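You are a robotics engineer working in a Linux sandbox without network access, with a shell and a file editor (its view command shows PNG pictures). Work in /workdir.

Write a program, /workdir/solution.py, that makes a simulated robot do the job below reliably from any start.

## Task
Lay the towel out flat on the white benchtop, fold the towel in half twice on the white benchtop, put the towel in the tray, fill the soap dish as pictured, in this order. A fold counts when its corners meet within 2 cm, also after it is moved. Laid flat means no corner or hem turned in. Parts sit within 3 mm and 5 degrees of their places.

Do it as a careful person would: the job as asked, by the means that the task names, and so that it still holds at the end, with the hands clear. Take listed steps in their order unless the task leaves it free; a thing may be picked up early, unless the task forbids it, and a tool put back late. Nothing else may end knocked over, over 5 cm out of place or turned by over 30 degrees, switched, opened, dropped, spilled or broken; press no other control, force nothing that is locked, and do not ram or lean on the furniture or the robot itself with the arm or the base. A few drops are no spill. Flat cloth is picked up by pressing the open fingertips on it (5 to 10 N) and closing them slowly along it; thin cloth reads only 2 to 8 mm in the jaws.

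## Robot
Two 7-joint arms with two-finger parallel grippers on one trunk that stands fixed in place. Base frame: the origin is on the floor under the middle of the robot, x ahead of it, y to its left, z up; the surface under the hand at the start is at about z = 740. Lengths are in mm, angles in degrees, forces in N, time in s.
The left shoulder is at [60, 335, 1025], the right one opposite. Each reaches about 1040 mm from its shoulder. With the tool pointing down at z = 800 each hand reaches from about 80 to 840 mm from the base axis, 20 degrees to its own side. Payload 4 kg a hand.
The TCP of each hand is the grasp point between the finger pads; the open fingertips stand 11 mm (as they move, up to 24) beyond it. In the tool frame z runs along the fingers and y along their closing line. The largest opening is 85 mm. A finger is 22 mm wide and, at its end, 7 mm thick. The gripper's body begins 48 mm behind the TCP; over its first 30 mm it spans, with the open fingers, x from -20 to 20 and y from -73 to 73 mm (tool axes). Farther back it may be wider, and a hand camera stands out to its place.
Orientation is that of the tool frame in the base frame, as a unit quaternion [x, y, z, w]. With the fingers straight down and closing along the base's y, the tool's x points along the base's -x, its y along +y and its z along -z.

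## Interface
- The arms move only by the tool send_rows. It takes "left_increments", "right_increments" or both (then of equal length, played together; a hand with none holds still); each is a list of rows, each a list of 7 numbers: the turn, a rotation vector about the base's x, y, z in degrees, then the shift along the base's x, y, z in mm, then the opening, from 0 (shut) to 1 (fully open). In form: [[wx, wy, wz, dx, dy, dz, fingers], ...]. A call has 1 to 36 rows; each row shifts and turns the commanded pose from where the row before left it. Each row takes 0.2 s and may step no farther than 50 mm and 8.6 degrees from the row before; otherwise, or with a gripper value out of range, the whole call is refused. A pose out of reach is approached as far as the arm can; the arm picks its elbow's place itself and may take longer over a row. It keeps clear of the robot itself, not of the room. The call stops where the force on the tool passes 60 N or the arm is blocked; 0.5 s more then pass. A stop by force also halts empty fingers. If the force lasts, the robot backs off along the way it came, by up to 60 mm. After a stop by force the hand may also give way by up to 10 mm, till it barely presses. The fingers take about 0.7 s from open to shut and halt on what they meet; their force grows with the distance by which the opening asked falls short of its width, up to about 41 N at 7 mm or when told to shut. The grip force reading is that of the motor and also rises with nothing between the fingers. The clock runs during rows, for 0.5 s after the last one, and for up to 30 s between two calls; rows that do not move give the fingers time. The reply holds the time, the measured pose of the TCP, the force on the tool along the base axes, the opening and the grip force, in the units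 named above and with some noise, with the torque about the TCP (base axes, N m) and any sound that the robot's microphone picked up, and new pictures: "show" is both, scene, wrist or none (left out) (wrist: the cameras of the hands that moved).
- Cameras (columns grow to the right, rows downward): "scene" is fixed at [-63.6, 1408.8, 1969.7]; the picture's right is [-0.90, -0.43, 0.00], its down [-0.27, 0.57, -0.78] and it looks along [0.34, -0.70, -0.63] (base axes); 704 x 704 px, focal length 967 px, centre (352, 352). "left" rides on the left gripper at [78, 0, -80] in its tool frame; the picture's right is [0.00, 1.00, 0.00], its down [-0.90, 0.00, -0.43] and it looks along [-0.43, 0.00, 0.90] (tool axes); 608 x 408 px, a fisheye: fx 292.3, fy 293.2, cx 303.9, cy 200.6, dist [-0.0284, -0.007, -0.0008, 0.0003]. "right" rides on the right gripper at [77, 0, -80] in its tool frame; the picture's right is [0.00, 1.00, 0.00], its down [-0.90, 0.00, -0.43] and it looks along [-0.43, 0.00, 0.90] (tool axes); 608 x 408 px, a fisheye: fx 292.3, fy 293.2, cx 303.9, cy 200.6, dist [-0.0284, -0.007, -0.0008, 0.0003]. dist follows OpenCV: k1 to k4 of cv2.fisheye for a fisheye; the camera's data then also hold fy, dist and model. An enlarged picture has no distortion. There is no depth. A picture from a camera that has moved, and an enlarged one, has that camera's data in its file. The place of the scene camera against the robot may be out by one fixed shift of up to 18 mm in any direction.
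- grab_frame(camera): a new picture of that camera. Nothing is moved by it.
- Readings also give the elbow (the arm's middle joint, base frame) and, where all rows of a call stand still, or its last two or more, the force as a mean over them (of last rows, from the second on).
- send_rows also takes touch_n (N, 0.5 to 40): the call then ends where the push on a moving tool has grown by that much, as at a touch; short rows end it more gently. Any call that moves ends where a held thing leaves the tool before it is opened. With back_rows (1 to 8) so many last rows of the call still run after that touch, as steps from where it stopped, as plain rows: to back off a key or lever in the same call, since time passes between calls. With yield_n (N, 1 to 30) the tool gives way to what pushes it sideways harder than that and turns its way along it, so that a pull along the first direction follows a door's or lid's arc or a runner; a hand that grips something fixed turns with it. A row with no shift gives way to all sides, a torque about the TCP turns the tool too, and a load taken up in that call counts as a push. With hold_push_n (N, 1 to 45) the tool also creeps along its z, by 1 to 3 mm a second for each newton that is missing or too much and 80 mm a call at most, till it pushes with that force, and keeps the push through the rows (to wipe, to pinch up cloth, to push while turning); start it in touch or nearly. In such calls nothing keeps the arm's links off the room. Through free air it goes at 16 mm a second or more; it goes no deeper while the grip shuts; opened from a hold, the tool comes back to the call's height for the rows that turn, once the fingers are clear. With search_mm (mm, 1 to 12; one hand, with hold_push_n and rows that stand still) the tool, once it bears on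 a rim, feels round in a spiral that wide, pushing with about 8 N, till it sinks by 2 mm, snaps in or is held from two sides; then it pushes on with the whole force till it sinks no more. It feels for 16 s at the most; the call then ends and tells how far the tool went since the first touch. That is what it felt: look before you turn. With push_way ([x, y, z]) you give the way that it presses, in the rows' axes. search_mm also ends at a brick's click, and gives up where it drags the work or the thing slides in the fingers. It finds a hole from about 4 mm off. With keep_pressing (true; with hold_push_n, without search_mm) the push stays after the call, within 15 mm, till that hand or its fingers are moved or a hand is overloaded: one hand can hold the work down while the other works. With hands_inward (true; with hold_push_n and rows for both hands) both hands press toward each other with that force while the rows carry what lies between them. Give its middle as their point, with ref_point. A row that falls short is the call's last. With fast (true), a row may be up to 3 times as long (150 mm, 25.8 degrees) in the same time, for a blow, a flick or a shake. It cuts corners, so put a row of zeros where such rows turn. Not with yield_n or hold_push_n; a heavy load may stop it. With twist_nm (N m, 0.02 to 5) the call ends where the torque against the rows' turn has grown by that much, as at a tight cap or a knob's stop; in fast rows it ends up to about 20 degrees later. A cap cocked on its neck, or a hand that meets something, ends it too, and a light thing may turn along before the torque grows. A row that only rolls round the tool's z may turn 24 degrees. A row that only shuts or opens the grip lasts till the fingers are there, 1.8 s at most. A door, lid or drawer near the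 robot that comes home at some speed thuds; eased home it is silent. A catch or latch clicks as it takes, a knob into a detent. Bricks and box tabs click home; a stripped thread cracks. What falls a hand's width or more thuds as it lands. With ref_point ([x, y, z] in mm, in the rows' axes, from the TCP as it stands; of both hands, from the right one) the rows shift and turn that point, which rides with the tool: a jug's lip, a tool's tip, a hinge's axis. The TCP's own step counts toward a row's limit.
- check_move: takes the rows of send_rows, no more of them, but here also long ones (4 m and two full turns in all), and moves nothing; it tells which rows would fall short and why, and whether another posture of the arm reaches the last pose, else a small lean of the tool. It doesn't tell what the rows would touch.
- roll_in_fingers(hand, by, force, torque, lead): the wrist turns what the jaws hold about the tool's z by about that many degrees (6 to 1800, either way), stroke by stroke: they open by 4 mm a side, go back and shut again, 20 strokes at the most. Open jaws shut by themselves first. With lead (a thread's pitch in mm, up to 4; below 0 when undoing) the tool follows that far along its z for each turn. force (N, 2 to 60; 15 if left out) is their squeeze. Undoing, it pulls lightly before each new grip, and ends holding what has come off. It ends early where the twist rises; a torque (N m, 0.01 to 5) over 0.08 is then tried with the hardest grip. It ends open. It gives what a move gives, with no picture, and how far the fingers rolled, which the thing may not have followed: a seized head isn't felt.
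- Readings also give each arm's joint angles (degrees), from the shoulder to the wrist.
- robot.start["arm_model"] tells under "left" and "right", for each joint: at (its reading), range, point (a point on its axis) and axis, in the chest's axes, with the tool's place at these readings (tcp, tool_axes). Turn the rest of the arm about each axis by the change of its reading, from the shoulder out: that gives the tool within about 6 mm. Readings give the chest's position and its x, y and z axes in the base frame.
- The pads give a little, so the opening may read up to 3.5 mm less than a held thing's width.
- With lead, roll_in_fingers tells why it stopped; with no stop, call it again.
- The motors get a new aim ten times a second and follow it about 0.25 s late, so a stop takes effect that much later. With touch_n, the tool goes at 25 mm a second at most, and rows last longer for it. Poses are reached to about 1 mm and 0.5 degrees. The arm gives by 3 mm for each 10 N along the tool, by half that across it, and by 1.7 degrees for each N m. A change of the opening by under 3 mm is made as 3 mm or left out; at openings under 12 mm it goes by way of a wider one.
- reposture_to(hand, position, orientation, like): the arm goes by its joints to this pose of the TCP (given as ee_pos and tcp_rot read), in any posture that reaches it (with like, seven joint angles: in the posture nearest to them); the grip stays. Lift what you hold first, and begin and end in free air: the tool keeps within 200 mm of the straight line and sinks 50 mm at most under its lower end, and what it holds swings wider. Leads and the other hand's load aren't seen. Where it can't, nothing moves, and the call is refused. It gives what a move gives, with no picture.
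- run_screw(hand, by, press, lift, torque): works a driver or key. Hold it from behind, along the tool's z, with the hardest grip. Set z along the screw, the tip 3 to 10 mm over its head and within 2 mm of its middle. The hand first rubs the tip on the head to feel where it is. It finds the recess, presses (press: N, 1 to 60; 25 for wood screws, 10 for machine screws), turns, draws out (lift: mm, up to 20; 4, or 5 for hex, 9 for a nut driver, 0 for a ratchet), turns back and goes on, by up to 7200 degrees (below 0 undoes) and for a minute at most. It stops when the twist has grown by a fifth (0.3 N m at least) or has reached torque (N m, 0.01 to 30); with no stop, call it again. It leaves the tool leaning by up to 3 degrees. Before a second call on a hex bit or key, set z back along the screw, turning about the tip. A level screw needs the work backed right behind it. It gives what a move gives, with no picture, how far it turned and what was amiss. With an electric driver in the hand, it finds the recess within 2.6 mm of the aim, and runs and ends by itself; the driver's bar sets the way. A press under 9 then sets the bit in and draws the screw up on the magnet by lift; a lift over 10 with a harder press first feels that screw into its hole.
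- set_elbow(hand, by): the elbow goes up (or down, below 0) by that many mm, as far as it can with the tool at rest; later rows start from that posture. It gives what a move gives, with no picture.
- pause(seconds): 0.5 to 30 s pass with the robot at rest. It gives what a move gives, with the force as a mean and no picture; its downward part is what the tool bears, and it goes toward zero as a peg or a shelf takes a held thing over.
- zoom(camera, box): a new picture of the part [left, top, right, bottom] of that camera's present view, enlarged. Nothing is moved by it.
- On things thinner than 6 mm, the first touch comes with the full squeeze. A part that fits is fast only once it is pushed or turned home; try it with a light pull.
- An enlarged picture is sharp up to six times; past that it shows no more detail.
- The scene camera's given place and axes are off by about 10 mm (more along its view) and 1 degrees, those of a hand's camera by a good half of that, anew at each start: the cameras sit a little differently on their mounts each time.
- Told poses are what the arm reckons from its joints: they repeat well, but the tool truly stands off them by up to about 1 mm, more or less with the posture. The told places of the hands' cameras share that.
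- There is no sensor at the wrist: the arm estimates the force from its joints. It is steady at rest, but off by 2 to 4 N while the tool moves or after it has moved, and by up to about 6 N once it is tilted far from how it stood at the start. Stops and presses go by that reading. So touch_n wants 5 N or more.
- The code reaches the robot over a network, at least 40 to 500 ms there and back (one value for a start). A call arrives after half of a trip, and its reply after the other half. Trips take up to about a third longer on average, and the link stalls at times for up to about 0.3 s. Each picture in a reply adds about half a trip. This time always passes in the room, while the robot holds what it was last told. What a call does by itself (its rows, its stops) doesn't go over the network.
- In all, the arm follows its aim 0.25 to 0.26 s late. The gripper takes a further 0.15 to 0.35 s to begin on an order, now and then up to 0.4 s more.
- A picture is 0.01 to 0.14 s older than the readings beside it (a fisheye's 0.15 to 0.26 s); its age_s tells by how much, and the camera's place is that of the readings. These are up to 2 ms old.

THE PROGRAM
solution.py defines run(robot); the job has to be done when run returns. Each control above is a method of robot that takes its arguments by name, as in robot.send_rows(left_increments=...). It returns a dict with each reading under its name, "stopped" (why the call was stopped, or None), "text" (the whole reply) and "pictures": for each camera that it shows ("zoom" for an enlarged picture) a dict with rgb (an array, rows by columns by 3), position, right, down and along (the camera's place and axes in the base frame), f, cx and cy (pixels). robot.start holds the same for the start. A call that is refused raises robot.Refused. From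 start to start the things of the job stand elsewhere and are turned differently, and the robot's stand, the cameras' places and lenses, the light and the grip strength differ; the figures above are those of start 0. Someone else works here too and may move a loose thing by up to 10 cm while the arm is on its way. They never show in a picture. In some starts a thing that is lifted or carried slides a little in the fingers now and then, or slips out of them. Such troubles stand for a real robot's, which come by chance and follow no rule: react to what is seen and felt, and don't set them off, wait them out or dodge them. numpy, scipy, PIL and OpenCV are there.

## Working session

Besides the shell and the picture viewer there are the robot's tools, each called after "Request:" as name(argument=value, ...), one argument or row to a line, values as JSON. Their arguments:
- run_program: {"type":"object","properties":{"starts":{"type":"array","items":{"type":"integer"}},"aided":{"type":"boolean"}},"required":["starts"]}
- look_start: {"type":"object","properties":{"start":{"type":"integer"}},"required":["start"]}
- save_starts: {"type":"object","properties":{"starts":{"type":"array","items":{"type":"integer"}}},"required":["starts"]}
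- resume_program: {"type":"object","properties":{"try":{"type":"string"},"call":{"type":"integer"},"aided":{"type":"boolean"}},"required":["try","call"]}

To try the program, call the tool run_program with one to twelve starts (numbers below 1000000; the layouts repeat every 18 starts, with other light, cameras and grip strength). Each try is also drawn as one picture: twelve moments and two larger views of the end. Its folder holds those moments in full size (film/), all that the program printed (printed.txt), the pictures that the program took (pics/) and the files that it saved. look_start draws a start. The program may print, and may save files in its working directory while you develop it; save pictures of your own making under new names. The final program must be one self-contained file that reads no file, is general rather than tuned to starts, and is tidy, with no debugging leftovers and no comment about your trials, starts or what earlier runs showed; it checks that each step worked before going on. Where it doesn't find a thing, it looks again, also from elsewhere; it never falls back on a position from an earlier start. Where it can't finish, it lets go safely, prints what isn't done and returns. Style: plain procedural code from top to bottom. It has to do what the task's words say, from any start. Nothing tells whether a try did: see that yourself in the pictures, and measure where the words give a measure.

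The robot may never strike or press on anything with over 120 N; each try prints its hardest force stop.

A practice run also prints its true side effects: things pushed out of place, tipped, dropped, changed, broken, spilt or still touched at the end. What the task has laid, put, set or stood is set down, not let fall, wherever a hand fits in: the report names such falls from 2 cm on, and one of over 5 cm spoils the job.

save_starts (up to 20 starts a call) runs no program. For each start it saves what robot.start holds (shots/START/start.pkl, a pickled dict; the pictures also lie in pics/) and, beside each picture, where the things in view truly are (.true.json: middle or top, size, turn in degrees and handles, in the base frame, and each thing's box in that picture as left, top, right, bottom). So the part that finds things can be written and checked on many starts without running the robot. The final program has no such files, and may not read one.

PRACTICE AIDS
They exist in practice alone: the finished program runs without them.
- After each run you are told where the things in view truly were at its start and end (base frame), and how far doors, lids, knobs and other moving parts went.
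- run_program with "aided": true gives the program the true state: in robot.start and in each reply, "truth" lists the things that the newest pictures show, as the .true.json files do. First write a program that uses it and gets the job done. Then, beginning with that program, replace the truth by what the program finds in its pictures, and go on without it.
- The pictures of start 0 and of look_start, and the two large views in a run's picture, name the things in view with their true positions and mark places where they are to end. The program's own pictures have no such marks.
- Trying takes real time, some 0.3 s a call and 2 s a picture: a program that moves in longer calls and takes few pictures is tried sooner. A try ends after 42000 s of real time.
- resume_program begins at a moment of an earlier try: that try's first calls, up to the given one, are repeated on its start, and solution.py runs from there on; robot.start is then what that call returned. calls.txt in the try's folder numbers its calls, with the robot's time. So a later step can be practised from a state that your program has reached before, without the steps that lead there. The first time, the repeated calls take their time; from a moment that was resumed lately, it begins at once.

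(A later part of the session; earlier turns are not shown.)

```bash
cd /workdir; cat src/d_towel.py
```

```text
# ---------------------------------------------------------------- the towel

def work_middle():
    return vec(S['edge'] + 170, S['left end'] - 255)


def see_towel(place=None):
    """The towel's outline, its tips and its bounding rectangle."""
    clear_view()
    place = work_middle() if place is None else place
    low, high = vec(S['edge'] - 40, place[1] - 440), vec(S['edge'] + 520, place[1] + 520)
    for height in (320, 450):
        pictures = look_down(place, height)
        whole, near = (plan_view(picture, low, high, 4, 1.0) for picture in pictures)
        view = np.where(np.isnan(near), whole, near)
        outline = biggest_outline(cloth_mask(cv2.GaussianBlur(view, (0, 0), 1.0)), low, 1.0)
        if outline is not None and cv2.contourArea(outline) > 8000:
            edges = np.hypot(*slopes(view, 1.2))
            S['towel'], S['picture'], S['view'] = outline, pictures[0], (view, low)
            return dict(fit_rectangle(outline), outline=outline, corners=find_corners(outline, edges[..., 2], low),
                        edges=edges.max(-1), low=low)
    raise GiveUp('the towel is not to be seen')


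def holds_cloth(hand):
    return S['asked'][hand] == 0 and width_of(hand) > 0.9


def check_holds(hands):
    for hand in hands:
        if not holds_cloth(hand):
            raise Mishap(f'the {hand} hand does not hold the towel')


def pinch(spots, height=14.0, leans=None):
    """Press open fingertips on the cloth and close them. A spot is (place, yaw, opening, slide while closing)."""
    other = {hand: next((spots[h][0] for h in spots if h != hand), None) for hand in spots}
    leans = leans or {hand: lean_at(hand, spots[hand][0], other[hand]) for hand in spots}
    goals = {hand: (vec(*place, height), yaw, leans[hand], width, True)
             for hand, (place, yaw, width, _) in spots.items()}
    apart = {hand: (tip + vec(0, 70 * SIDE[hand] * (len(spots) - 1), 60), *rest) for hand, (tip, *rest) in goals.items()}
    if len(spots) == 2 and length(other['left'] - other['right']) < 170:
        travel(apart, clear=90)
        move({hand: [(*hand_pose(hand, *goal), None)] for hand, goal in goals.items()}, step=30)
    else:
        travel(goals, clear=90)
    for hand in spots:
        for _ in range(3):
            shift([hand], vec(0, 0, -4 - tip_of(hand)[2]), step=5, touch_n=6)
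            if tip_of(hand)[2] < 22:
                break
    shut = {hand: [(pose(hand)[0] + vec(*spots[hand][3], 0), None, 0)] for hand in spots}
    if move(shut, rows=7, rest=2, hold_push_n=7, push_way=DOWN):
        grip(spots, 0, rows=2, rest=2)
    check_holds(spots)


def corner_spot(hand, corner, way, later_turn=0.0, deeper=0.0):
    """How to pinch a corner with the fingers closing along the hem that runs the given way."""
    hem = max(corner['legs'], key=lambda leg: leg @ way)
    inward = across(hem) * np.sign(across(hem) @ corner['inward'])
    width = PINCH + deeper
    place = corner['point'] + hem * (6 + width / 2) + inward * (INSET + deeper / 2)
    return place, yaw_to_close(hand, place, hem, later_turn), width, hem * (width / 2 - 3)


def carry(stations, step=45.0, **options):
    """Take held cloth through stations, each a dict of hand: (tip, yaw)."""
    paths = {hand: [] for hand in stations[0]}
    for station in stations:
        for hand, (tip, yaw) in station.items():
            other = next((station[h][0] for h in station if h != hand), None)
            paths[hand].append((*hand_pose(hand, tip, yaw, lean_at(hand, tip, other)), None))
    stopped = move(paths, step, **options)
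    check_holds(paths)
    return stopped


def release(hands, outward=0):
    """Open and rise. With outward, the hands part as they open, which smooths out what they had gathered."""
    slide = PINCH / 2 * outward
    move({hand: [(pose(hand)[0] + [0, SIDE[hand] * slide, 0], None, PINCH + 4)] for hand in hands},
         rows=5, rest=1)
    shift(hands, vec(0, 0, 50), step=20)


def clear_view():
    """The left hand goes out of the way, unless it holds the towel."""
    if not holds_cloth('left') and length(tip_of('left') - parked('left')[0]) > 50:
        travel({'left': parked('left')})


def laying_curve(hang, drag, last):
    """The path that keeps hanging cloth taut as it lands: how far the grip is from its goal, and how high."""
    curve = [(hang + drag, hang + 5)]
    for share in (0.03, 0.1, 0.2, 0.35, 0.5, 0.7):
        pull, hanging = 0.8 * share * hang, (1 - share) * hang
        ahead = share * hang + pull * np.arcsinh(hanging / pull)
        height = np.hypot(hanging, pull) - pull
        curve.append((hang - ahead + drag * height / hang, max(height, last + 8)))
    return curve + [(0, last)]


def draw_flat(holds, way, hang, drag, last=7.0):
    """Lower hanging cloth while drawing it along way. A hold is a hand's last place and its yaw."""
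    def station(back, height):
        return {hand: (vec(*(place - way * back), height), yaw) for hand, (place, yaw) in holds.items()}

    carry([station(hang + drag + 15, hang + 55), station(hang + drag + 15, hang + 30)], 35)
    carry([station(*point) for point in laying_curve(hang, drag, last)], 30)


def farthest_tip(towel, place):
    return max(towel['corners'], key=lambda corner: length(corner['point'] - place) + 25 * corner['sure'])


def draw_out(corner, misses):
    """Hang the towel from the left hand and draw it out, so that its lowest corner lies bare. The hand holds on."""
    travel({'right': parked('right')})
    sideways = across(corner['point'] - SHOULDER['left'][:2])
    hem = max(corner['legs'], key=lambda leg: abs(leg @ sideways))
    pinch({'left': corner_spot('left', corner, hem, deeper=min(8 * misses, 24))}, 65)
    start, yaw, middle = tip_of('left'), yaw_of('left'), work_middle()
    carry([{'left': (start + [0, 0, 60], yaw)}, {'left': (vec(*(start[:2] + middle) / 2, 260), yaw)},
           {'left': (vec(*middle, 500), 150)}])
    draw_flat({'left': (vec(middle[0], S['left end'] + 130), 150)}, vec(0, 1), DIAGONAL - 30, 85, last=42)


def lay_by_two(hang, way, widest, top):
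    """Hang the towel from both hands, pull it taut between them, and draw it out along way."""
    left, right = tip_of('left')[:2], tip_of('right')[:2]
    start, bearing = (left + right) / 2, heading(left - right)
    turn = wrap(90 - bearing)
    yaws = {hand: yaw_of(hand) for hand in HANDS}
    slack = min(length(left - right), widest - 40) - 15

    def holds(middle, share, apart):
        return {hand: (middle + SIDE[hand] * apart / 2 * along(bearing + turn * share), yaws[hand] + turn * share)
                for hand in HANDS}

    def station(middle, height, share):
        return {hand: (vec(*place, height), yaw) for hand, (place, yaw) in holds(middle, share, slack).items()}

    carry([station(start, 60, 0), station((start + work_middle()) / 2, top / 2, 0)]
          + [station(work_middle(), top, share) for share in np.linspace(0, 1, 2 + int(abs(turn) / 30))])
    taut = shift(['right'], vec(0, slack - widest, 0), step=5, touch_n=6)
    span = length(tip_of('left') - tip_of('right')) - (14 if taut else 0)
    end = work_middle() + way * (SHORT / 2 - 9 if hang > 250 else 95)
    draw_flat(holds(end, 1, span), way, hang, 100 if way[0] > 0 else 35)
    return span


def spread(corners, places):
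    """Pinch these ends of a long hem (the left hand may hold its end already) and lay the towel out from it."""
    hem = unit(places['left'] - places['right'])
    turn = wrap(90 - heading(hem))
    surest = max(corners.values(), key=lambda corner: corner['sure'])
    way = vec(np.sign(across(hem) @ surest['inward']), 0)
    top = SHORT + 40 if len(corners) == 2 and min(c['sure'] for c in corners.values()) > 0.3 else 440
    pinch({hand: corner_spot(hand, corner, -SIDE[hand] * hem, turn) for hand, corner in corners.items()}, 25)
    lay_by_two(SHORT - INSET, way, LONG - 45, top)
    S['drawn'] = way[0]
    release(HANDS, 1)


def untangle(towel, misses):
    """Find a corner, then the one opposite, then one next to them, and lay the towel out by a long hem."""
    tips = [corner for corner in towel['corners'] if within_grasp(corner)] or towel['corners']
    near = [corner for corner in tips if corner['point'][1] > work_middle()[1] - 90] or tips
    tail = max(near, key=lambda corner: corner['sure'] + 0.001 * corner['point'][1])
    for _ in range(3):
        if holds_cloth('left'):
            release(['left'])
        draw_out(tail, misses)
        held = tip_of('left')[:2]
        tail = farthest_tip(see_towel(), held)
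        if length(tail['point'] - held) > 385:
            break
    pinch({'right': corner_spot('right', tail, unit(held - tail['point']))}, 25)
    lay_by_two(240, vec(-1, 0), DIAGONAL - 48, 380)
    held, other = tip_of('left')[:2], tip_of('right')[:2]
    release(['right'])
    towel = see_towel()
    tips = [corner for corner in towel['corners'] if corner['sure'] > 0.25 and corner['point'][0] > held[0] + 110]

    def hem_end(corner):
        return max((held, other), key=lambda end: length(end - corner['point']))

    apex = max(tips, key=lambda c: edge_share(towel, c['point'], hem_end(c)) + 0.2 * c['sure'], default=None)
    if apex and hem_end(apex) is held:
        spread({'right': apex}, {'left': held, 'right': apex['point']})
        return
    release(['left'])
    if apex:
        tail = min(towel['corners'], key=lambda corner: length(corner['point'] - other + (0, 30)) - 130 * corner['sure'])
        spread({'left': apex, 'right': tail}, {'left': apex['point'], 'right': tail['point']})


def four_corners(towel):
    """The tips nearest to the corners of the bounding rectangle, in turn round it, starting along a long side."""
    u, v = towel['way'] * towel['size'][1] / 2, across(towel['way']) * towel['size'][0] / 2
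    return [min(towel['corners'], key=lambda corner: length(corner['point'] - towel['middle'] - place))
            for place in (u + v, v - u, -u - v, u - v)]


def is_flat(towel):
    corners = four_corners(towel)
    sides = [length(a['point'] - b['point']) for a, b in zip(corners, corners[1:] + corners[:1])]
    return (cv2.contourArea(towel['outline']) > 0.935 * SHORT * LONG and all(c['square'] for c in corners)
            and all(0.92 * full < side < full + 8 for side, full in zip(sides, (LONG, SHORT) * 2)))


def within_grasp(corner):
    """Whether a corner lies on the bare bench, clear of the tray."""
    point = corner['point']
    return (S['edge'] + 2 < point[0] < S['edge'] + 370
            and cv2.pointPolygonTest(tray_outline(), tuple(map(float, point)), True) < -12)


def best_hem(towel):
    """The two bare corners that most surely end a long hem, by hand, or None. Not the hem held last, if it can be helped."""
    corners = [corner for corner in towel['corners'] if within_grasp(corner)]
    hems = []
    for a in corners:
        for b in corners:
            hem = a['point'] - b['point']
            straight = min(max(leg @ unit(hem) * sign for leg in c['legs']) for c, sign in ((a, -1), (b, 1)))
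            if hem[1] > 0 and straight > 0.93 and LONG - 45 < length(hem) < LONG + 6:
                fresh = (a['inward'][0] + b['inward'][0]) * S['drawn'] > 0
                bare = min(edge_share(towel, a['point'], b['point']), edge_share(towel, b['point'], a['point']))
                hems.append((min(a['sure'], b['sure']) * bare ** 3 * (2.5 if fresh else 1), {'left': a, 'right': b}))
    merit, hem = max(hems, key=lambda hem: hem[0], default=(0, None))
    return hem if merit > 0.2 else None


def put_towel_down():
    """After a mishap: whichever hands still hold the towel lay it on the bench and let go."""
    holding = [hand for hand in HANDS if holds_cloth(hand)]
    empty = [hand for hand in HANDS if hand not in holding]
    if empty:
        grip(empty, 50, rows=2)
        travel({hand: parked(hand) for hand in empty})
    if holding:
        middle = np.mean([tip_of(hand) for hand in holding], axis=0)
        if middle[2] > 30 or middle[1] > S['left end']:
            shift(holding, vec(0, 0, max(0, 120 - middle[2])), step=30, touch_n=25)
            shift(holding, vec(*(work_middle() - middle[:2]), 0), step=30, touch_n=25)
            shift(holding, vec(0, 0, 30 - min(tip_of(hand)[2] for hand in holding)), step=30, touch_n=25)
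        release(holding)
    for hand in HANDS:
        travel({hand: parked(hand)})
        take_posture(hand, parked(hand))


# ---------------------------------------------------------------- folding

FOLD = dict(bias=3.0, short=44.0, aside=2.0, tilt=65.0, spread=26.0)


def crease_pose(point, way, yaw, lean, tilt):
    """TCP pose with the shut fingertips at point. The wrist leans across way by lean and leads along it by tilt."""
    turn = (Rotation.from_rotvec(vec(*across(way), 0) * tilt, degrees=True)
            * Rotation.from_rotvec(vec(*way, 0) * -lean, degrees=True)
            * Rotation.from_euler('yz', [180, heading(way) + yaw], degrees=True))
    return point + [0, 0, BENCH + tilt / 6.5] - turn.apply([0, 0, finger_reach(0)]), turn


def take_crease(way):
    """Note how the hands hold a crease that is to be drawn along way. Gives the crease's middle."""
    middle = (tip_of('left') + tip_of('right'))[:2] / 2
    S['crease'] = {hand: ((tip_of(hand)[:2] - middle) @ across(way),
                          90 + 180 * round(wrap(yaw_of(hand) - heading(way) - 90) / 180),
                          np.degrees(np.arcsin(pose(hand)[1].apply([0, 0, -1])[:2] @ across(way)))) for hand in HANDS}
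    return middle


def carry_crease(stations, way, step):
    """Move both hands with the crease they hold. A station is its middle, its height and the share of TILTS."""
    move({hand: [(*crease_pose(vec(*(place + across(way) * aside), height), way, yaw, lean, share * TILTS[hand]), None)
                 for place, height, share in stations] for hand, (aside, yaw, lean) in S['crease'].items()}, step)
    check_holds(HANDS)


def line_end(towel, start, way):
    """Where a line from a point on the towel leaves its outline."""
    points = start + np.arange(0, 420.0)[:, None] * way
    return ([start] + [p for p in points if cv2.pointPolygonTest(towel['outline'], tuple(map(float, p)), False) > 0])[-1]


def folding_leans(middle):
    """The hands' leans for folding a strip that lies here, and by how much the arms then stay within reach."""
    def margin(leans):
        poses = [(hand, *crease_pose(vec(*(middle + (-53 * SIDE[hand], y)), 10), vec(0, -1), 90, leans[hand], tilt))
                 for hand in HANDS for y, tilt in ((175, 0), (-156, TILTS[hand]))]
        return min(reach_margin(hand, position, turn.apply([0, 0, 1])) for hand, position, turn in poses)

    choices = [{'right': far, 'left': far - apart} for apart in (FOLD['spread'] + 8, FOLD['spread']) for far in (6, 10, 3, 0, -3)]
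    leans = max(choices, key=lambda leans: min(margin(leans), 12))
    return leans, margin(leans)


def folding_place():
    """Where the strip is to lie: near the front edge and the tray, as far as both arms reach it."""
    places = [vec(S['edge'] + 92 + dx, S['left end'] - 220 - dy) for dy in range(0, 100, 10) for dx in range(0, 80, 10)]
    return max(places, key=lambda place: min(folding_leans(place)[1], 6))


def fold_lengthwise(towel):
    """Pinch both ends of the long middle line, so that the halves hang together, and lay them down."""
    a, b, c, d = (corner['point'] for corner in four_corners(towel))
    line = unit(a + d - b - c) * np.sign((a + d - b - c)[1])
    middle = (a + b + c + d) / 4 - across(line) * FOLD['bias']
    places = {hand: line_end(towel, middle, SIDE[hand] * line) - SIDE[hand] * line * 17 for hand in HANDS}
    pinch({hand: (place, yaw_to_close(hand, place, across(line), 90 - heading(line)), 28, vec(0, 0))
           for hand, place in places.items()})
    carry_crease([(take_crease(across(line)), SHORT / 2 + 35, 0)], across(line), 20)
    way, hang, drag = vec(-1, 0), SHORT / 2 - 12, 40
    end = folding_place() + way * 63
    carry_crease([(end - way * (hang + drag), hang + 55, 0)], way, 35)
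    carry_crease([(end - way * back, height, 0) for back, height in laying_curve(hang, drag, 7)], way, 25)
    move({hand: [(pose(hand)[0] + vec(*way * 12, 0), None, 40)] for hand in HANDS}, rows=5, rest=1)
    shift(HANDS, vec(*way * 8, 60), step=20)


def fold_across(towel):
    """Pinch the strip's left end and turn it over onto the right end.

    The right hand, at the loose corners, leans far over as it lands: that keeps its two layers level with each other.
    """
    way = -towel['way'] * np.sign(towel['way'][1])
    outward = {hand: -SIDE[hand] * across(way) for hand in HANDS}
    sides = {hand: line_end(towel, towel['middle'] - way * 165, outward[hand]) - outward[hand] * 22 for hand in HANDS}
    leans = folding_leans(towel['middle'])[0]
    pinch({hand: (line_end(towel, sides[hand], -way) + way * 25, 270 + heading(way), 42, way * 16) for hand in HANDS},
          20, {hand: across(way) * leans[hand] for hand in HANDS})
    start = take_crease(way)
    corners = [line_end(towel, towel['middle'] + way * 165, outward[hand]) for hand in HANDS]
    end = np.mean([line_end(towel, corner - outward[hand] * 22, way) for hand, corner in zip(HANDS, corners)], axis=0)
    end += across(way) * FOLD['aside'] - way * FOLD['short']
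    carry_crease([(start + way * 15, 45, 0), (start + (end - start) * 0.25, 110, 0),
                  (start + (end - start) * 0.55, 160, 0.3)], way, 25)
    carry_crease([(end - way * 70, 100, 0.8), (end - way * 15, 40, 1), (end, 20, 1)], way, 20)
    move({hand: [(pose(hand)[0] + [0, 0, TILTS[hand] / 5], None, 38)] for hand in HANDS}, rows=5, rest=1)
    move({hand: [(pose(hand)[0] - pose(hand)[1].apply([0, 0, 60]) + [0, 0, 15], None, None)] for hand in HANDS}, 12)
    move({hand: [(pose(hand)[0] + vec(-40, 40 * SIDE[hand], 60), None, None)] for hand in HANDS})
    S['loose'] = unit(way + across(way))


def press_on(hand, place, yaw, width):
    travel({hand: (vec(*place, 40), yaw, vec(0, 0), width, True)}, clear=75)
    if not shift([hand], vec(0, 0, -44), step=5, touch_n=6):
        raise Mishap(f'the {hand} hand feels nothing under it')


def slide_towel(place, way, by, turn=0.0):
    """Press on the towel at a place, with the fingers open along way, and slide it over the bench."""
    press_on('right', place, yaw_to_close('right', place, way, turn), 70)
    position, rotation = pose('right')
    move({'right': [(position + vec(*by, 0), Rotation.from_euler('z', turn, degrees=True) * rotation, None)]},
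         step=10, rows=int(abs(turn) / 3) + 1, hold_push_n=5, push_way=DOWN)
    shift(['right'], vec(0, 0, 80), step=20)


def sweep(hand, first, last, press, slide):
    """Press on the cloth while the jaws go from one opening to another and the hand slides along."""
    here = pose(hand)[0]
    path = [(here + vec(*slide * share, finger_reach(width) - finger_reach(first)), None, width)
            for share, width in np.linspace((0, first), (1, last), 15)[1:]]
    if move({hand: path}, rest=2, hold_push_n=press, push_way=DOWN):
        grip([hand], last, rows=3, rest=2)


def loose_corner(towel):
    """The corner of the twice folded towel where its four corners lie, and the ways of its long and short side there."""
    ways = [way * np.sign(way @ S['loose']) for way in (towel['way'], across(towel['way']))]
    return towel['middle'] + ways[0] * towel['size'][1] / 2 + ways[1] * towel['size'][0] / 2, *ways


def see_tray():
    """Look at the tray, and at the towel in or beside it."""
    towel = see_towel(S['tray'][0] - (60, 180))
    S['tray'] = find_tray(S['picture'], S['tray'][0] - 300, S['tray'][0] + 300) or S['tray']
    return towel


def put_in_tray(towel):
    """Gather all four layers beside their corners, draw the towel into the tray and spread the gather out again."""
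    corner, lengthwise, crosswise = loose_corner(towel)
    way = unit(lengthwise + crosswise)
    place = corner - way * 78
    beyond = length(place - SHOULDER['left'][:2]) - 700
    if beyond > 0:
        slide_towel(place, way, vec(0, 1.4 * beyond + 25))
        return
    bearing = S['tray'][1]
    goal_way = along(bearing + wrap(heading(way) - heading(lengthwise)))
    end = S['tray'][0] + along(bearing) * 98 + across(along(bearing)) * 76 * np.sign(across(lengthwise) @ way) - goal_way * 45
    turn = wrap(heading(goal_way) - heading(way))
    yaw = yaw_to_close('left', place, way, turn)
    travel({'right': parked('right')})
    press_on('left', place, yaw, 85)
    sweep('left', 85, 0, 8, vec(0, 0))
    check_holds(['left'])
    S['loose'], S['towel at'] = goal_way, 'tray'

    def station(place, height, share=1):
        return (*hand_pose('left', vec(*place, height), yaw + turn * share), None)

    start = end - goal_way * 150
    move({'left': [station(place - way * back, height, 0) for back, height in ((10, 60), (60, 140), (100, 245))]
          + [station((place - way * 100 + start) / 2, 255, 0.5), station(start, 250)]}, 25)
    check_holds(['left'])
    move({'left': [station(end + goal_way * (18 - back), height + 14) for back, height in laying_curve(150, 12, 40)]}, 20)
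    move({'left': [station(end + goal_way * 8, 40), station(end, 32)]}, 10)
    shift(['left'], vec(0, 0, -28), step=5, touch_n=6)
    sweep('left', 16, 85, 5, goal_way * -33)
    shift(['left'], vec(0, 0, 110), step=20)


def has_size(towel, shortest, longest):
    """Whether the towel's outline is a well filled rectangle with sides between these."""
    return (np.all(shortest < towel['size']) and np.all(towel['size'] < longest)
            and cv2.contourArea(towel['outline']) > 0.85 * np.prod(towel['size']))


def lies_in_tray(towel):
    middle, bearing = S['tray']
    reach = np.abs((towel['outline'] - middle) @ np.c_[along(bearing), across(along(bearing))]).max(0)
    return np.all(reach < (134, 109))


def put_towel_away():
    """Look at the towel and do the step that it is ready for. A step that went wrong leads back to laying it flat."""
    folds, misses = 0, 0
    for _ in range(ROUNDS):
        try:
            towel = see_tray() if S['towel at'] == 'tray' else see_towel()
            if folds == 2 and has_size(towel, (148, 195), (176, 222)):
                if lies_in_tray(towel):
                    return
                if S['towel at'] == 'bench':
                    see_tray()
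                put_in_tray(towel)
            elif folds >= 1 and has_size(towel, (150, 390), (170, 410)):
                skew = wrap(90 - heading(towel['way']), 180)
                if abs(skew) > 12 or length(towel['middle'] - folding_place()) > 25:
                    slide_towel(towel['middle'], towel['way'], folding_place() - towel['middle'], skew)
                else:
                    folds = 2
                    fold_across(towel)
            elif is_flat(towel):
                folds = 1
                fold_lengthwise(towel)
            else:
                folds, S['towel at'] = 0, 'bench'
                hem = best_hem(towel)
                if hem:
                    spread(hem, {hand: corner['point'] for hand, corner in hem.items()})
                else:
                    untangle(towel, misses)
            misses = 0
        except Mishap:
            misses += 1
            put_towel_down()
    raise GiveUp('the towel is not folded and in the tray')
```

```bash
cd /workdir; cat src/e_run.py dev/dbg.py dev/x1.py dev/story.py; ls runs/027*
```

```text
# ---------------------------------------------------------------- the job

def get_ready():
    take_posture('left', parked('left'))
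    take_posture('right', (vec(450, -200, 400), 180, vec(-13, 0), 85, False))
    survey()
    find_parts()
    calibrate()
    survey()
    S['left end'] = float(tray_outline()[:, 1].min())
    find_parts()
    S['dish home'] = S['parts']['dish']


def stand_clear():
    """Set down whatever is still held and take the hands away."""
    try:
        if S['held']:
            let_go_of_part()
        if any(holds_cloth(hand) for hand in HANDS):
            put_towel_down()
        travel({hand: parked(hand) for hand in HANDS})
    except (Mishap, S['robot'].Refused) as trouble:
        print('The hands could not be taken clear:', trouble)


def run(robot):
    S.clear()
    S.update({'robot': robot, 'reply': robot.start, 'asked': {hand: 85.0 for hand in HANDS}, 'mount': np.zeros(6),
              'edge': 1000.0, 'parts': {}, 'fitted': [], 'held': None, 'drawn': -1, 'towel at': 'bench'})
    to_do = ['towel', *FILLING]
    try:
        get_ready()
        make_room()
        put_towel_away()
        to_do.remove('towel')
        put_dish_back()
        for name in FILLING:
            fit_part(name)
            to_do.remove(name)
    except (GiveUp, Mishap, robot.Refused) as trouble:
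        print(f"Stopped: {trouble}. Not in place: {', '.join(to_do)}.")
    stand_clear()


# ======== dev harness
import pickle, traceback, functools
LOG = open('log.txt', 'w')
NM = {'soap': 'round soap', 'grid': 'drain grid', 'loofah': 'loofah pad', 'dish': 'soap dish', 'lid': 'dish lid'}
def fmt(v):
    if isinstance(v, dict): return '{' + ' '.join('%s:%s' % (k, fmt(x)) for k, x in v.items() if k not in ('rgb', 'outline', 'corners', 'legs', 'flaws', 'edges', 'low')) + '}' if 'rgb' not in v else 'pic'
    if isinstance(v, np.ndarray) and v.size > 12: return 'arr'
    if isinstance(v, (list, tuple, np.ndarray)): return '(' + ','.join(fmt(x) for x in v) + ')'
    if isinstance(v, (float, np.floating)): return '%.2f' % v if abs(v) < 3 else '%.1f' % v if abs(v) < 100 else '%.0f' % v
    if isinstance(v, Rotation): return 'R'
    return str(v)
def log(*a):
    LOG.write('%6.1f #%d ' % (S.get('reply', {}).get('clock', 0), CALLS[0]) + ' '.join(x if isinstance(x, str) else fmt(x) for x in a) + '\n'); LOG.flush()
ID = ['']; TRUTH = {}; CALLS = [0]; VIEWS = [0]
class Spy:
    def __init__(self, robot): self.r = robot; self.start = robot.start; self.Refused = robot.Refused; self.see(robot.start)
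    def see(self, r):
        for t in r.get('truth', []) or []: TRUTH[t['name']] = t
    def __getattr__(self, n):
        f = getattr(self.r, n)
        def g(**k):
            r = f(**k); self.see(r)
            if n != 'grab_frame': CALLS[0] += 1
            if r.get('stopped') and 'touch_n' not in k: log('STOP', r['stopped'])
            return r
        return g
def hands():
    r = S['reply']
    return ' '.join('%s%s w%.1f F%s' % (h[0].upper(), fmt(tip_of(h)), width_of(h), fmt([int(x) for x in r[h + '_ft_force']])) for h in HANDS)
def spy(name, show_args=True, show_hands=False):
    f = globals()[name]
    def g(*a, **k):
        if show_args == 2: log('>', name, a)
        try: r = f(*a, **k)
        except Exception as e:
            if not getattr(e, 'seen', 0): log('!!', name, repr(e), hands(), S['reply']['left_joint angles'], S['reply']['right_joint angles']); e.seen = 1
            raise
        if show_args != 2: log(name, a if show_args else '', '->', r, hands() if show_hands else '')
        return r
    globals()[name] = g
def towel_hook():
    f = globals()['see_towel']
    def g(*a, **k):
        t = f(*a, **k); view, low = S['view']; T = TRUTH.get('towel', {})
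        G = np.nan_to_num(view); im = np.exp(np.stack([G[..., 2] - G[..., 1], G[..., 2], G[..., 2] + G[..., 0]], -1)) - 10
        im = im.clip(0, 255).astype(np.uint8)[::-1, ::-1].copy(); H, W = im.shape[:2]
        px = lambda p: (int(W - 1 - (p[1] - low[1])), int(H - 1 - (p[0] - low[0])))
        for i, c in enumerate(T.get('own_corners', [])): cv2.circle(im, px(c), 4, (255, 0, 0), 1); cv2.putText(im, 'c%d' % i + (' z%d' % (c[2] - 740) if c[2] > 745 else ''), (px(c)[0] + 6, px(c)[1] + 22), 0, .55, (255, 0, 0), 2)
        for c in t['corners']: cv2.putText(im, '%.2f' % c['sure'], (px(c['point'])[0] + 6, px(c['point'])[1] - 6), 0, .6, (0, 110, 0), 2)
        cv2.putText(im, '%s v%d t%d %s gap%.0f' % (ID[0], VIEWS[0], S['reply']['clock'], fmt(t['size']), t['gap']), (150, 25), 0, .8, (0, 0, 255), 2)
        cv2.imwrite('v%02d.jpg' % VIEWS[0], im[30:, 130:-100] if 0 else im[:, 130:-100])
        pickle.dump(dict(view=view.astype(np.float16), low=low, truth=T, left=tip_of('left'), holds=holds_cloth('left'), edge=S['edge'], tray=S['tray']), open('v%02d.pkl' % VIEWS[0], 'wb'))
        log('VIEW', VIEWS[0], 'size', t['size'], 'gap', cv2.contourArea(t['outline']) / np.prod(t['size']), 'true', T.get('own_corners'), T.get('lies_open'), [(c['point'], c['sure']) for c in t['corners'] if c['sure'] > .1]); VIEWS[0] += 1
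        return t
    globals()['see_towel'] = g
towel_hook()
for n in ['pinch', 'lay_by_two', 'is_flat']: spy(n, True, True)
for n in ['measure', 'fit_mount']: spy(n, n == 'measure')
for n in ['move_part', 'insert_part', 'spread', 'untangle', 'draw_out', 'put_towel_down', 'release']: spy(n, 2)
for n in ['pick_part', 'offset_in_hand']: spy(n, True, True)
spy('carry', False, True)
def layout(robot):
    p = np.array(robot.start['left_ee_pos'][:2])
    T = {t['name']: t for t in robot.start.get('truth', [])}
    if 'towel' not in T: return -1
    return {573:0, 638:1, 572:2, 570:3, 469:4, 444:5, 628:6, 538:7, 627:8, 532:9, 585:10, 555:11, 452:12, 513:13, 500:14, 554:15, 355:16, 511:17}.get(int(T['towel']['centre'][0]), -1)
SNAP = [0]
def snap(tag, half=85):
    sc = S.get('scene') or S.setdefault('scene', S['robot'].grab_frame(camera='scene')['pictures']['scene']); hs = [h for h in HANDS if S['asked'][h] < 60] or ['left']
    p = np.mean([tip_of(h) for h in hs], 0); p[2] = BENCH + p[2] / 2 + 20
    r = np.array([sc['right'], sc['down'], sc['along']]) @ (p - sc['position']); c = np.clip(352 + sc['f'] * r[:2] / r[2], half, 704 - half)
    im = S['robot'].zoom(camera='scene', box=[int(c[0] - half), int(c[1] - half), int(c[0] + half), int(c[1] + half)])['pictures']['zoom']['rgb']
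    im = cv2.resize(im[..., ::-1], (500, 500), interpolation=cv2.INTER_AREA); cv2.putText(im, '%s %d %s' % (ID[0], SNAP[0], tag), (5, 25), 0, .9, (0, 0, 255), 2)
    cv2.imwrite('s%02d.jpg' % SNAP[0], im); T = TRUTH.get('towel', {}); log('SNAP', SNAP[0], tag, T.get('own_corners'), T.get('lies_open'), hands(), S['reply']['left_joint angles'], S['reply']['right_joint angles']); SNAP[0] += 1
def snap_after(name):
    f = globals()[name]
    def g(*a, **k):
        r = f(*a, **k)
        if S.get('snap'): snap(name)
        return r
    globals()[name] = g
for n in ['carry_crease']: snap_after(n)

for n in ['fold_lengthwise', 'fold_across', 'put_in_tray', 'slide_towel']: spy(n, 2)
for n in ['sits_in_dish', 'lies_in_tray']: spy(n)
for n in ['sweep', 'carry_crease']: spy(n, False, True)
ROUNDS = 14
real_run, real_room = run, make_room
def make_room():
    log('ready', S['edge'], S['right end'], S['left end'], S['parts'], S['tray'], S['white']); real_room(); log('room', S['parts'])
def run(robot):
    ID[0] = 's%d' % layout(robot)
    try: real_run(Spy(robot))
    except Exception: log(traceback.format_exc()); raise
    log('END', {n: t.get('centre', t.get('middle', t.get('top'))) for n, t in TRUTH.items() if n in NM.values()})
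import sys,re,glob,numpy as np
for run in sys.argv[1:]:
  for d in sorted(glob.glob('runs/%s*'%run)):
    out=[]; last=''
    for l in open(d+'/log.txt'):
        m=re.search(r'VIEW (\d+) size \((\S+),(\S+)\) gap (\S+) true (\(\(.*?\)\)) (\S+)',l)
        if m:
            C=np.array(eval(m.group(5))); o='v%s'%m.group(1)
            if last in('fold_lengthwise','fold_across','put_in_tray','slide_towel'):
                o+='[%sx%s f%s '%m.group(2,3,4); D=np.linalg.norm(C[:,None,:2]-C[None,:,:2],axis=2)
                if last=='fold_lengthwise' or (last=='slide_towel' and D.max()>300):
                    P=[sorted(p,key=lambda c:-c[2]) for p in (sorted(C,key=lambda c:-c[1])[:2],sorted(C,key=lambda c:-c[1])[2:])]
                    o+=' '.join('%d,%d,z%d'%(*(p[0]-p[1])[:2],p[0][2]-740) for p in P)+']'
                else:
                    Z=C[np.argsort(-C[:,2])]; o+='MAX%d '%D.max()+' '.join('%d,%d,z%d'%(*(c-Z[3])[:2],c[2]-740) for c in Z[:3])+']'
            else: o+='(%s)'%m.group(6)
            out.append(o); last=''; continue
        m=re.search(r'#\d+ > (\w+)',l)
        if m:
            n=m.group(1)
            if n in('fold_lengthwise','fold_across','put_in_tray','slide_towel'): last=n
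            s={'untangle':'U','spread':'S','fold_lengthwise':'\n   F1','fold_across':'F2','put_in_tray':'TRAY','slide_towel':'slide','insert_part':'i','move_part':'m'}.get(n)
            if s: out.append(s)
        m=re.search(r'!! (\w+) \w+\(.(.*?).\)',l)
        if m: out.append('!!'+m.group(2).replace('the ','').replace('hand did not get there: ','')[:42]+';')
        if 'sits_in_dish' in l and 'False' in l: out.append('NOTSEEN')
    print(d[5:],' '.join(out))
runs/027_start1:
calls.txt
film
film.png
log.txt
pics
printed.txt
solution.py
v00.jpg
v00.pkl
v01.jpg
v01.pkl
v02.jpg
v02.pkl
v03.jpg
v03.pkl
v04.jpg
v04.pkl
v05.jpg
v05.pkl
v06.jpg
v06.pkl
v07.jpg
v07.pkl
v08.jpg
v08.pkl
v09.jpg
v09.pkl
v10.jpg
v10.pkl
v11.jpg
v11.pkl
v12.jpg
v12.pkl
v13.jpg
v13.pkl
v14.jpg
v14.pkl
v15.jpg
v15.pkl
v16.jpg
v16.pkl
v17.jpg
v17.pkl
v18.jpg
v18.pkl
v19.jpg
v19.pkl
v20.jpg
v20.pkl
v21.jpg
v21.pkl
v22.jpg
v22.pkl
v23.jpg
v23.pkl
v24.jpg
v24.pkl
v25.jpg
v25.pkl
v26.jpg
v26.pkl
v27.jpg
v27.pkl
v28.jpg
v28.pkl
v29.jpg
v29.pkl
v30.jpg
v30.pkl
v31.jpg
v31.pkl
v32.jpg
v32.pkl
v33.jpg
v33.pkl
v34.jpg
v34.pkl
v35.jpg
v35.pkl
v36.jpg
v36.pkl

runs/027_start11:
calls.txt
film
film.png
log.txt
pics
printed.txt
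solution.py
v00.jpg
v00.pkl
v01.jpg
v01.pkl
v02.jpg
v02.pkl
v03.jpg
v03.pkl
v04.jpg
v04.pkl
v05.jpg
v05.pkl
v06.jpg
v06.pkl
v07.jpg
v07.pkl
v08.jpg
v08.pkl
v09.jpg
v09.pkl
v10.jpg
v10.pkl
v11.jpg
v11.pkl
v12.jpg
v12.pkl
v13.jpg
v13.pkl
v14.jpg
v14.pkl
v15.jpg
v15.pkl
v16.jpg
v16.pkl
v17.jpg
v17.pkl
v18.jpg
v18.pkl
v19.jpg
v19.pkl
v20.jpg
v20.pkl
v21.jpg
v21.pkl
v22.jpg
v22.pkl
v23.jpg
v23.pkl
v24.jpg
v24.pkl
v25.jpg
v25.pkl
v26.jpg
v26.pkl
v27.jpg
v27.pkl
v28.jpg
v28.pkl
v29.jpg
v29.pkl
v30.jpg
v30.pkl
v31.jpg
v31.pkl
v32.jpg
v32.pkl
v33.jpg
v33.pkl
v34.jpg
v34.pkl
v35.jpg
v35.pkl

runs/027_start12:
calls.txt
film
film.png
log.txt
pics
printed.txt
solution.py
v00.jpg
v00.pkl
v01.jpg
v01.pkl
v02.jpg
v02.pkl
v03.jpg
v03.pkl
v04.jpg
v04.pkl
v05.jpg
v05.pkl
v06.jpg
v06.pkl
v07.jpg
v07.pkl
v08.jpg
v08.pkl
v09.jpg
v09.pkl
v10.jpg
v10.pkl
v11.jpg
v11.pkl
v12.jpg
v12.pkl
v13.jpg
v13.pkl
v14.jpg
v14.pkl
v15.jpg
v15.pkl
v16.jpg
v16.pkl
v17.jpg
v17.pkl
v18.jpg
v18.pkl
v19.jpg
v19.pkl
v20.jpg
v20.pkl
v21.jpg
v21.pkl
v22.jpg
v22.pkl
v23.jpg
v23.pkl
v24.jpg
v24.pkl
v25.jpg
v25.pkl

runs/027_start15:
calls.txt
film
film.png
log.txt
pics
printed.txt
solution.py
v00.jpg
v00.pkl
v01.jpg
v01.pkl
v02.jpg
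v02.pkl
v03.jpg
v03.pkl
v04.jpg
v04.pkl
v05.jpg
v05.pkl
v06.jpg
v06.pkl
v07.jpg
v07.pkl
v08.jpg
v08.pkl
v09.jpg
v09.pkl
v10.jpg
v10.pkl

runs/027_start16:
calls.txt
film
film.png
log.txt
pics
printed.txt
solution.py

runs/027_start7:
calls.txt
film
film.png
log.txt
pics
printed.txt
solution.py
v00.jpg
v00.pkl
v01.jpg
v01.pkl
v02.jpg
v02.pkl
v03.jpg
v03.pkl
v04.jpg
v04.pkl
v05.jpg
v05.pkl
v06.jpg
v06.pkl
v07.jpg
v07.pkl
v08.jpg
v08.pkl
v09.jpg
v09.pkl
v10.jpg
v10.pkl
v11.jpg
v11.pkl
v12.jpg
v12.pkl
v13.jpg
v13.pkl
v14.jpg
v14.pkl
v15.jpg
v15.pkl
```

```bash
cd /workdir; python dev/story.py 027; grep -h '!!\|STOP' runs/027_start7/log.txt runs/027_start12/log.txt runs/027_start16/log.txt | cut -c1-330
```

```text
027_start1 m m m v0(0.29) U v1(0.34) v2(0.51) S v3(0.88) U v4(0.41) v5(0.52) S !!right hand does not hold towel; v6(0.26) U v7(0.40) v8(0.48) S v9(0.80) U v10(0.32) v11(0.51) S v12(0.99) 
   F1 v13[157x404 f0.95 8,0,z11 6,2,z10] F2 v14[158x208 f0.92 MAX21 -3,21,z28 6,7,z24 5,2,z9] v15(0.26) TRAY slide v16[157x209 f0.93 MAX20 -1,20,z25 6,5,z21 6,3,z10] v17(0.26) TRAY v18[198x224 f0.79 MAX156 -15,-2,z23 -3,4,z21 -83,-131,z10] U v19(0.40) v20(0.30) v21(0.40) v22(0.33) v23(0.32) U v24(0.30) v25(0.49) S v26(0.55) U v27(0.36) v28(0.60) v29(0.61) U v30(0.29) v31(0.42) S v32(0.45) U v33(0.51) v34(0.54) S v35(0.55) U v36(0.44) !!right hand does not hold towel;
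027_start11 m !!dish is not in fingers; m m m m v0(0.28) U v1(0.26) v2(0.40) v3(0.35) v4(0.49) S !!left hand does not hold towel; v5(0.22) U v6(0.41) v7(0.34) !!right hand does not hold towel; v8(0.33) U v9(0.32) v10(0.34) v11(0.29) v12(0.43) S v13(0.49) U v14(0.33) v15(0.44) S v16(0.96) S v17(0.99) 
   F1 v18[153x411 f0.91 -14,9,z7 48,3,z8] S v19(0.50) U v20(0.40) !!right hand does not hold towel; v21(0.30) U v22(0.19) v23(0.37) v24(0.44) v25(0.54) S v26(0.94) S v27(0.99) 
   F1 v28[156x403 f0.94 -25,-2,z9 -7,1,z12] F2 v29[171x209 f0.90 MAX36 -36,0,z28 -12,17,z25 -7,0,z12] v30(0.28) TRAY v31[191x229 f0.81 MAX152 -15,128,z19 -50,143,z15 -20,151,z11] U v32(0.39) v33(0.36) v34(0.39) v35(0.51) S
027_start12 m m m !!grid is not in fingers; m v0(0.27) U v1(0.39) v2(0.46) S v3(0.56) U v4(0.46) !!left stopped in row 4 (right han; v5(0.32) U v6(0.33) v7(0.37) S v8(0.86) S v9(0.96) S v10(0.92) S v11(0.98) 
   F1 v12[159x402 f0.93 3,1,z8 3,2,z8] F2 v13[156x210 f0.93 MAX20 2,20,z29 4,0,z18 2,2,z8] v14(0.26) TRAY slide v15[155x208 f0.93 MAX19 3,18,z27 4,-1,z16 3,2,z8] v16(0.26) TRAY v17[202x335 f0.64 MAX309 82,261,z17 110,257,z9 -94,24,z3] U v18(0.47) v19(0.61) S v20(0.99) 
   F1 v21[157x403 f0.96 4,1,z8 8,4,z7] F2 !!left out of reach; v22[225x246 f0.65 MAX234 -160,-92,z27 -50,-223,z7 -57,-227,z3] U v23(0.50) v24(0.45) v25(0.50) S
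027_start15 m m m v0(0.29) U v1(0.28) v2(0.50) S v3(0.60) U v4(0.52) v5(0.55) S v6(0.97) 
   F1 v7[160x402 f0.93 7,1,z10 7,1,z9] F2 v8[155x208 f0.95 MAX25 7,25,z29 11,7,z21 7,2,z9] v9(0.26) TRAY v10[173x207 f0.88 MAX23 -23,-2,z31 -10,4,z25 -5,1,z18] m i i !!loofah is not in fingers; NOTSEEN i i i
027_start16 m m m !!loofah is not in fingers; m m !!right out of reach; m !!right out of reach; m !!right out of reach; m !!right out of reach; m !!right out of reach; m !!right out of reach; m !!right out of reach; m !!right out of reach;
027_start7 m m m v0(0.28) U v1(0.41) v2(0.51) S v3(0.99) 
   F1 v4[159x400 f0.93 4,0,z8 3,4,z10] F2 !!left out of reach; v5[159x400 f0.93 MAX397 1,-393,z10 4,0,z8 -2,-397,z3] F2 !!left out of reach; v6[160x401 f0.93 MAX397 1,-393,z10 4,0,z8 -2,-397,z3] F2 !!left out of reach; v7[160x400 f0.93 MAX397 1,-393,z10 4,0,z8 -2,-397,z3] F2 !!left out of reach; v8[159x400 f0.93 MAX397 1,-393,z10 4,0,z8 -2,-397,z3] F2 !!left out of reach; v9[159x401 f0.93 MAX397 1,-393,z10 4,0,z8 -2,-397,z3] F2 !!left out of reach; v10[159x400 f0.93 MAX397 1,-393,z10 4,0,z8 -2,-397,z3] F2 !!left out of reach; v11[159x400 f0.93 MAX397 1,-393,z10 4,0,z8 -2,-397,z3] F2 !!left out of reach; v12[160x400 f0.93 MAX397 1,-393,z10 4,0,z8 -2,-397,z3] F2 !!left out of reach; v13[159x400 f0.93 MAX397 1,-393,z10 4,0,z8 -2,-397,z3] F2 !!left out of reach; v14[159x400 f0.93 MAX397 1,-393,z10 4,0,z8 -2,-397,z3] F2 !!left out of reach; v15[159x400 f0.93 MAX397 1,-393,z10 4,0,z8 -2,-397,z3] F2 !!left out of reach;
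 252.7 #97 !! pinch Mishap('the left hand did not get there: out of reach') L(447,258,95.1) w42.1 F(0,0,1) R(551,119,90.2) w42.1 F(0,3,-1) (43.4,21.0,33.1,145,17.1,-13.7,-32.7) (40.6,57.4,-7.2,49.7,8.4,71.2,-47.2)
 275.3 #106 !! pinch Mishap('the left hand did not get there: out of reach') L(447,259,94.2) w42.9 F(0,1,-1) R(551,119,89.9) w42.4 F(0,1,-2) (38.9,20.5,27.5,145,8.1,-13.2,-23.3) (31.9,60.6,-32.9,49.8,31.9,74.2,-58.1)
 297.7 #115 !! pinch Mishap('the left hand did not get there: out of reach') L(447,258,94.7) w42.4 F(0,0,0) R(552,121,89.9) w41.6 F(0,1,-2) (44.2,21.2,33.8,145,18.0,-13.2,-33.5) (32.3,61.2,-33.6,48.8,32.9,75.2,-58.6)
 320.3 #124 !! pinch Mishap('the left hand did not get there: out of reach') L(447,258,95.1) w42.4 F(0,0,0) R(550,119,90.5) w42.4 F(1,2,-3) (45.8,21.4,36.0,145,22.6,-13.5,-37.8) (32.2,60.5,-32.9,50.1,32.2,74.1,-58.3)
 342.9 #133 !! pinch Mishap('the left hand did not get there: out of reach') L(447,258,94.7) w42.4 F(0,2,-1) R(551,118,89.5) w42.4 F(0,0,-1) (47.6,22.0,37.8,145,22.3,-14.0,-38.5) (31.5,61.1,-34.4,49.5,33.0,74.9,-58.9)
 364.8 #142 !! pinch Mishap('the left hand did not get there: out of reach') L(447,258,95.5) w42.1 F(0,0,1) R(551,118,89.8) w42.4 F(1,1,-1) (47.2,21.6,37.3,145,22.5,-13.7,-38.3) (31.6,60.8,-33.9,49.9,32.7,74.4,-58.5)
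 387.2 #151 !! pinch Mishap('the left hand did not get there: out of reach') L(448,258,95.1) w42.4 F(0,-1,0) R(551,120,88.8) w42.1 F(-1,2,-1) (45.1,21.5,34.8,145,18.2,-13.7,-33.9) (31.7,60.8,-33.5,49.8,32.1,74.2,-58.3)
 410.2 #160 !! pinch Mishap('the left hand did not get there: out of reach') L(448,258,94.9) w42.4 F(0,1,0) R(551,121,89.3) w42.1 F(0,3,-2) (48.5,22.2,39.3,145,26.6,-14.1,-42.7) (31.8,61.1,-33.7,49.1,32.2,74.9,-58.2)
 434.2 #169 !! pinch Mishap('the left hand did not get there: out of reach') L(447,258,95.9) w42.1 F(-1,0,0) R(552,119,88.8) w42.1 F(0,3,0) (46.0,21.2,35.4,145,17.4,-13.2,-33.8) (32.2,60.7,-32.7,49.7,32.0,74.1,-58.2)
 457.0 #178 !! pinch Mishap('the left hand did not get there: out of reach') L(447,258,95.0) w42.1 F(1,0,0) R(551,118,89.4) w41.6 F(0,1,-2) (44.4,21.2,33.8,145,17.3,-13.3,-33.0) (31.8,60.7,-33.5,50.0,32.6,74.3,-59.0)
 479.5 #187 !! pinch Mishap('the left hand did not get there: out of reach') L(447,258,94.5) w41.6 F(0,0,0) R(551,119,90.2) w42.4 F(0,1,-2) (42.5,20.8,31.4,145,13.2,-12.7,-29.2) (31.9,60.6,-33.2,50.0,32.4,74.2,-58.7)
 502.0 #196 !! pinch Mishap('the left hand did not get there: out of reach') L(448,258,95.6) w42.1 F(-1,0,0) R(552,120,89.4) w42.4 F(0,3,-1) (42.4,20.7,31.7,145,15.1,-13.0,-30.6) (32.2,60.8,-32.6,49.2,31.4,74.5,-57.8)
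  91.8 #41 !! pick_part Mishap('the grid is not in the fingers') L(330,580,340) w85.0 F(0,2,-1) R(417,-299,4.6) w53.9 F(0,0,0) (-55.8,8.5,-15.3,89.3,2.40,82.6,40.5) (6.3,35.5,2.00,123,-2.90,21.3,-1.90)
 271.9 #108 STOP stopped in row 4 (right hand): the held thing left the tool; the commanded pose is now the measured one
 273.4 #108 !! carry Mishap('the left hand did not get there: stopped in row 4 (right hand): the held thing left the tool; the commanded pose is now the measured one') L(493,175,111) w5.6 F(0,2,0) R(540,-213,106) w0.0 F(0,0,1) (-5.6,37.5,-39.3,97.5,28.0,55.1,-14.2) (-4.8,38.4,-29.8,92.1,22.5,54.6,-57.6)
 789.5 #291 !! carry_crease Mishap('the left hand did not get there: out of reach') L(370,-158,147) w6.3 F(0,0,0) R(469,-168,141) w3.8 F(-2,1,-1) (86.5,40.4,23.2,83.7,15.9,52.8,-77.3) (-156,-37.1,-137,102,-53.0,76.8,42.7)
  88.7 #41 STOP stopped in row 6 (right hand): the held thing left the tool; the commanded pose is now the measured one
  91.7 #41 !! pick_part Mishap('the loofah is not in the fingers') L(330,580,340) w85.2 F(0,0,1) R(546,-254,2.32) w51.2 F(0,1,0) (-55.1,8.4,-14.2,89.4,2.00,82.6,41.0) (33.3,51.0,40.7,97.8,-43.2,48.2,87.1)
 122.9 #55 !! pick_part Mishap('the right hand did not get there: out of reach') L(330,580,340) w85.2 F(-1,1,1) R(312,-63.0,111) w74.0 F(0,0,-1) (-55.0,8.4,-14.2,89.4,2.00,82.5,41.0) (175,-48.8,100,118,55.2,64.4,-176)
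 134.2 #60 !! pick_part Mishap('the right hand did not get there: out of reach') L(330,580,340) w85.2 F(0,0,1) R(301,-55.5,137) w74.0 F(0,0,-1) (-55.0,8.4,-14.2,89.4,2.00,82.6,41.0) (176,-44.9,98.8,116,50.0,65.4,-176)
 145.6 #65 !! pick_part Mishap('the right hand did not get there: out of reach') L(330,580,340) w85.2 F(0,0,0) R(302,-57.3,139) w76.0 F(0,0,-1) (-55.0,8.4,-14.2,89.4,2.00,82.6,41.0) (176,-44.5,99.0,116,49.7,65.6,-176)
 156.7 #70 !! pick_part Mishap('the right hand did not get there: out of reach') L(330,580,340) w85.2 F(0,1,3) R(302,-56.6,139) w76.0 F(0,0,0) (-55.0,8.4,-14.2,89.4,2.00,82.5,41.0) (175,-44.1,99.4,117,49.5,64.6,-175)
 167.8 #75 !! pick_part Mishap('the right hand did not get there: out of reach') L(330,580,340) w85.2 F(-1,1,2) R(301,-56.6,138) w76.0 F(0,1,-1) (-55.0,8.4,-14.1,89.4,2.00,82.5,41.0) (176,-44.7,99.3,116,49.6,65.3,-176)
 179.1 #80 !! pick_part Mishap('the right hand did not get there: out of reach') L(330,580,340) w85.2 F(0,1,1) R(302,-55.9,139) w74.0 F(0,0,-1) (-55.0,8.4,-14.1,89.4,2.00,82.5,41.0) (175,-44.6,98.8,117,49.8,65.3,-176)
 190.5 #85 !! pick_part Mishap('the right hand did not get there: out of reach') L(330,580,340) w85.2 F(0,0,1) R(303,-56.9,139) w76.0 F(1,1,0) (-55.0,8.4,-14.1,89.4,2.00,82.6,41.0) (176,-44.3,99.2,116,49.8,65.3,-175)
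 201.6 #90 !! pick_part Mishap('the right hand did not get there: out of reach') L(330,580,340) w85.2 F(0,0,2) R(302,-56.6,139) w76.0 F(-1,1,1) (-55.0,8.4,-14.1,89.4,2.00,82.6,41.0) (176,-44.8,98.9,116,49.8,65.8,-176)
```

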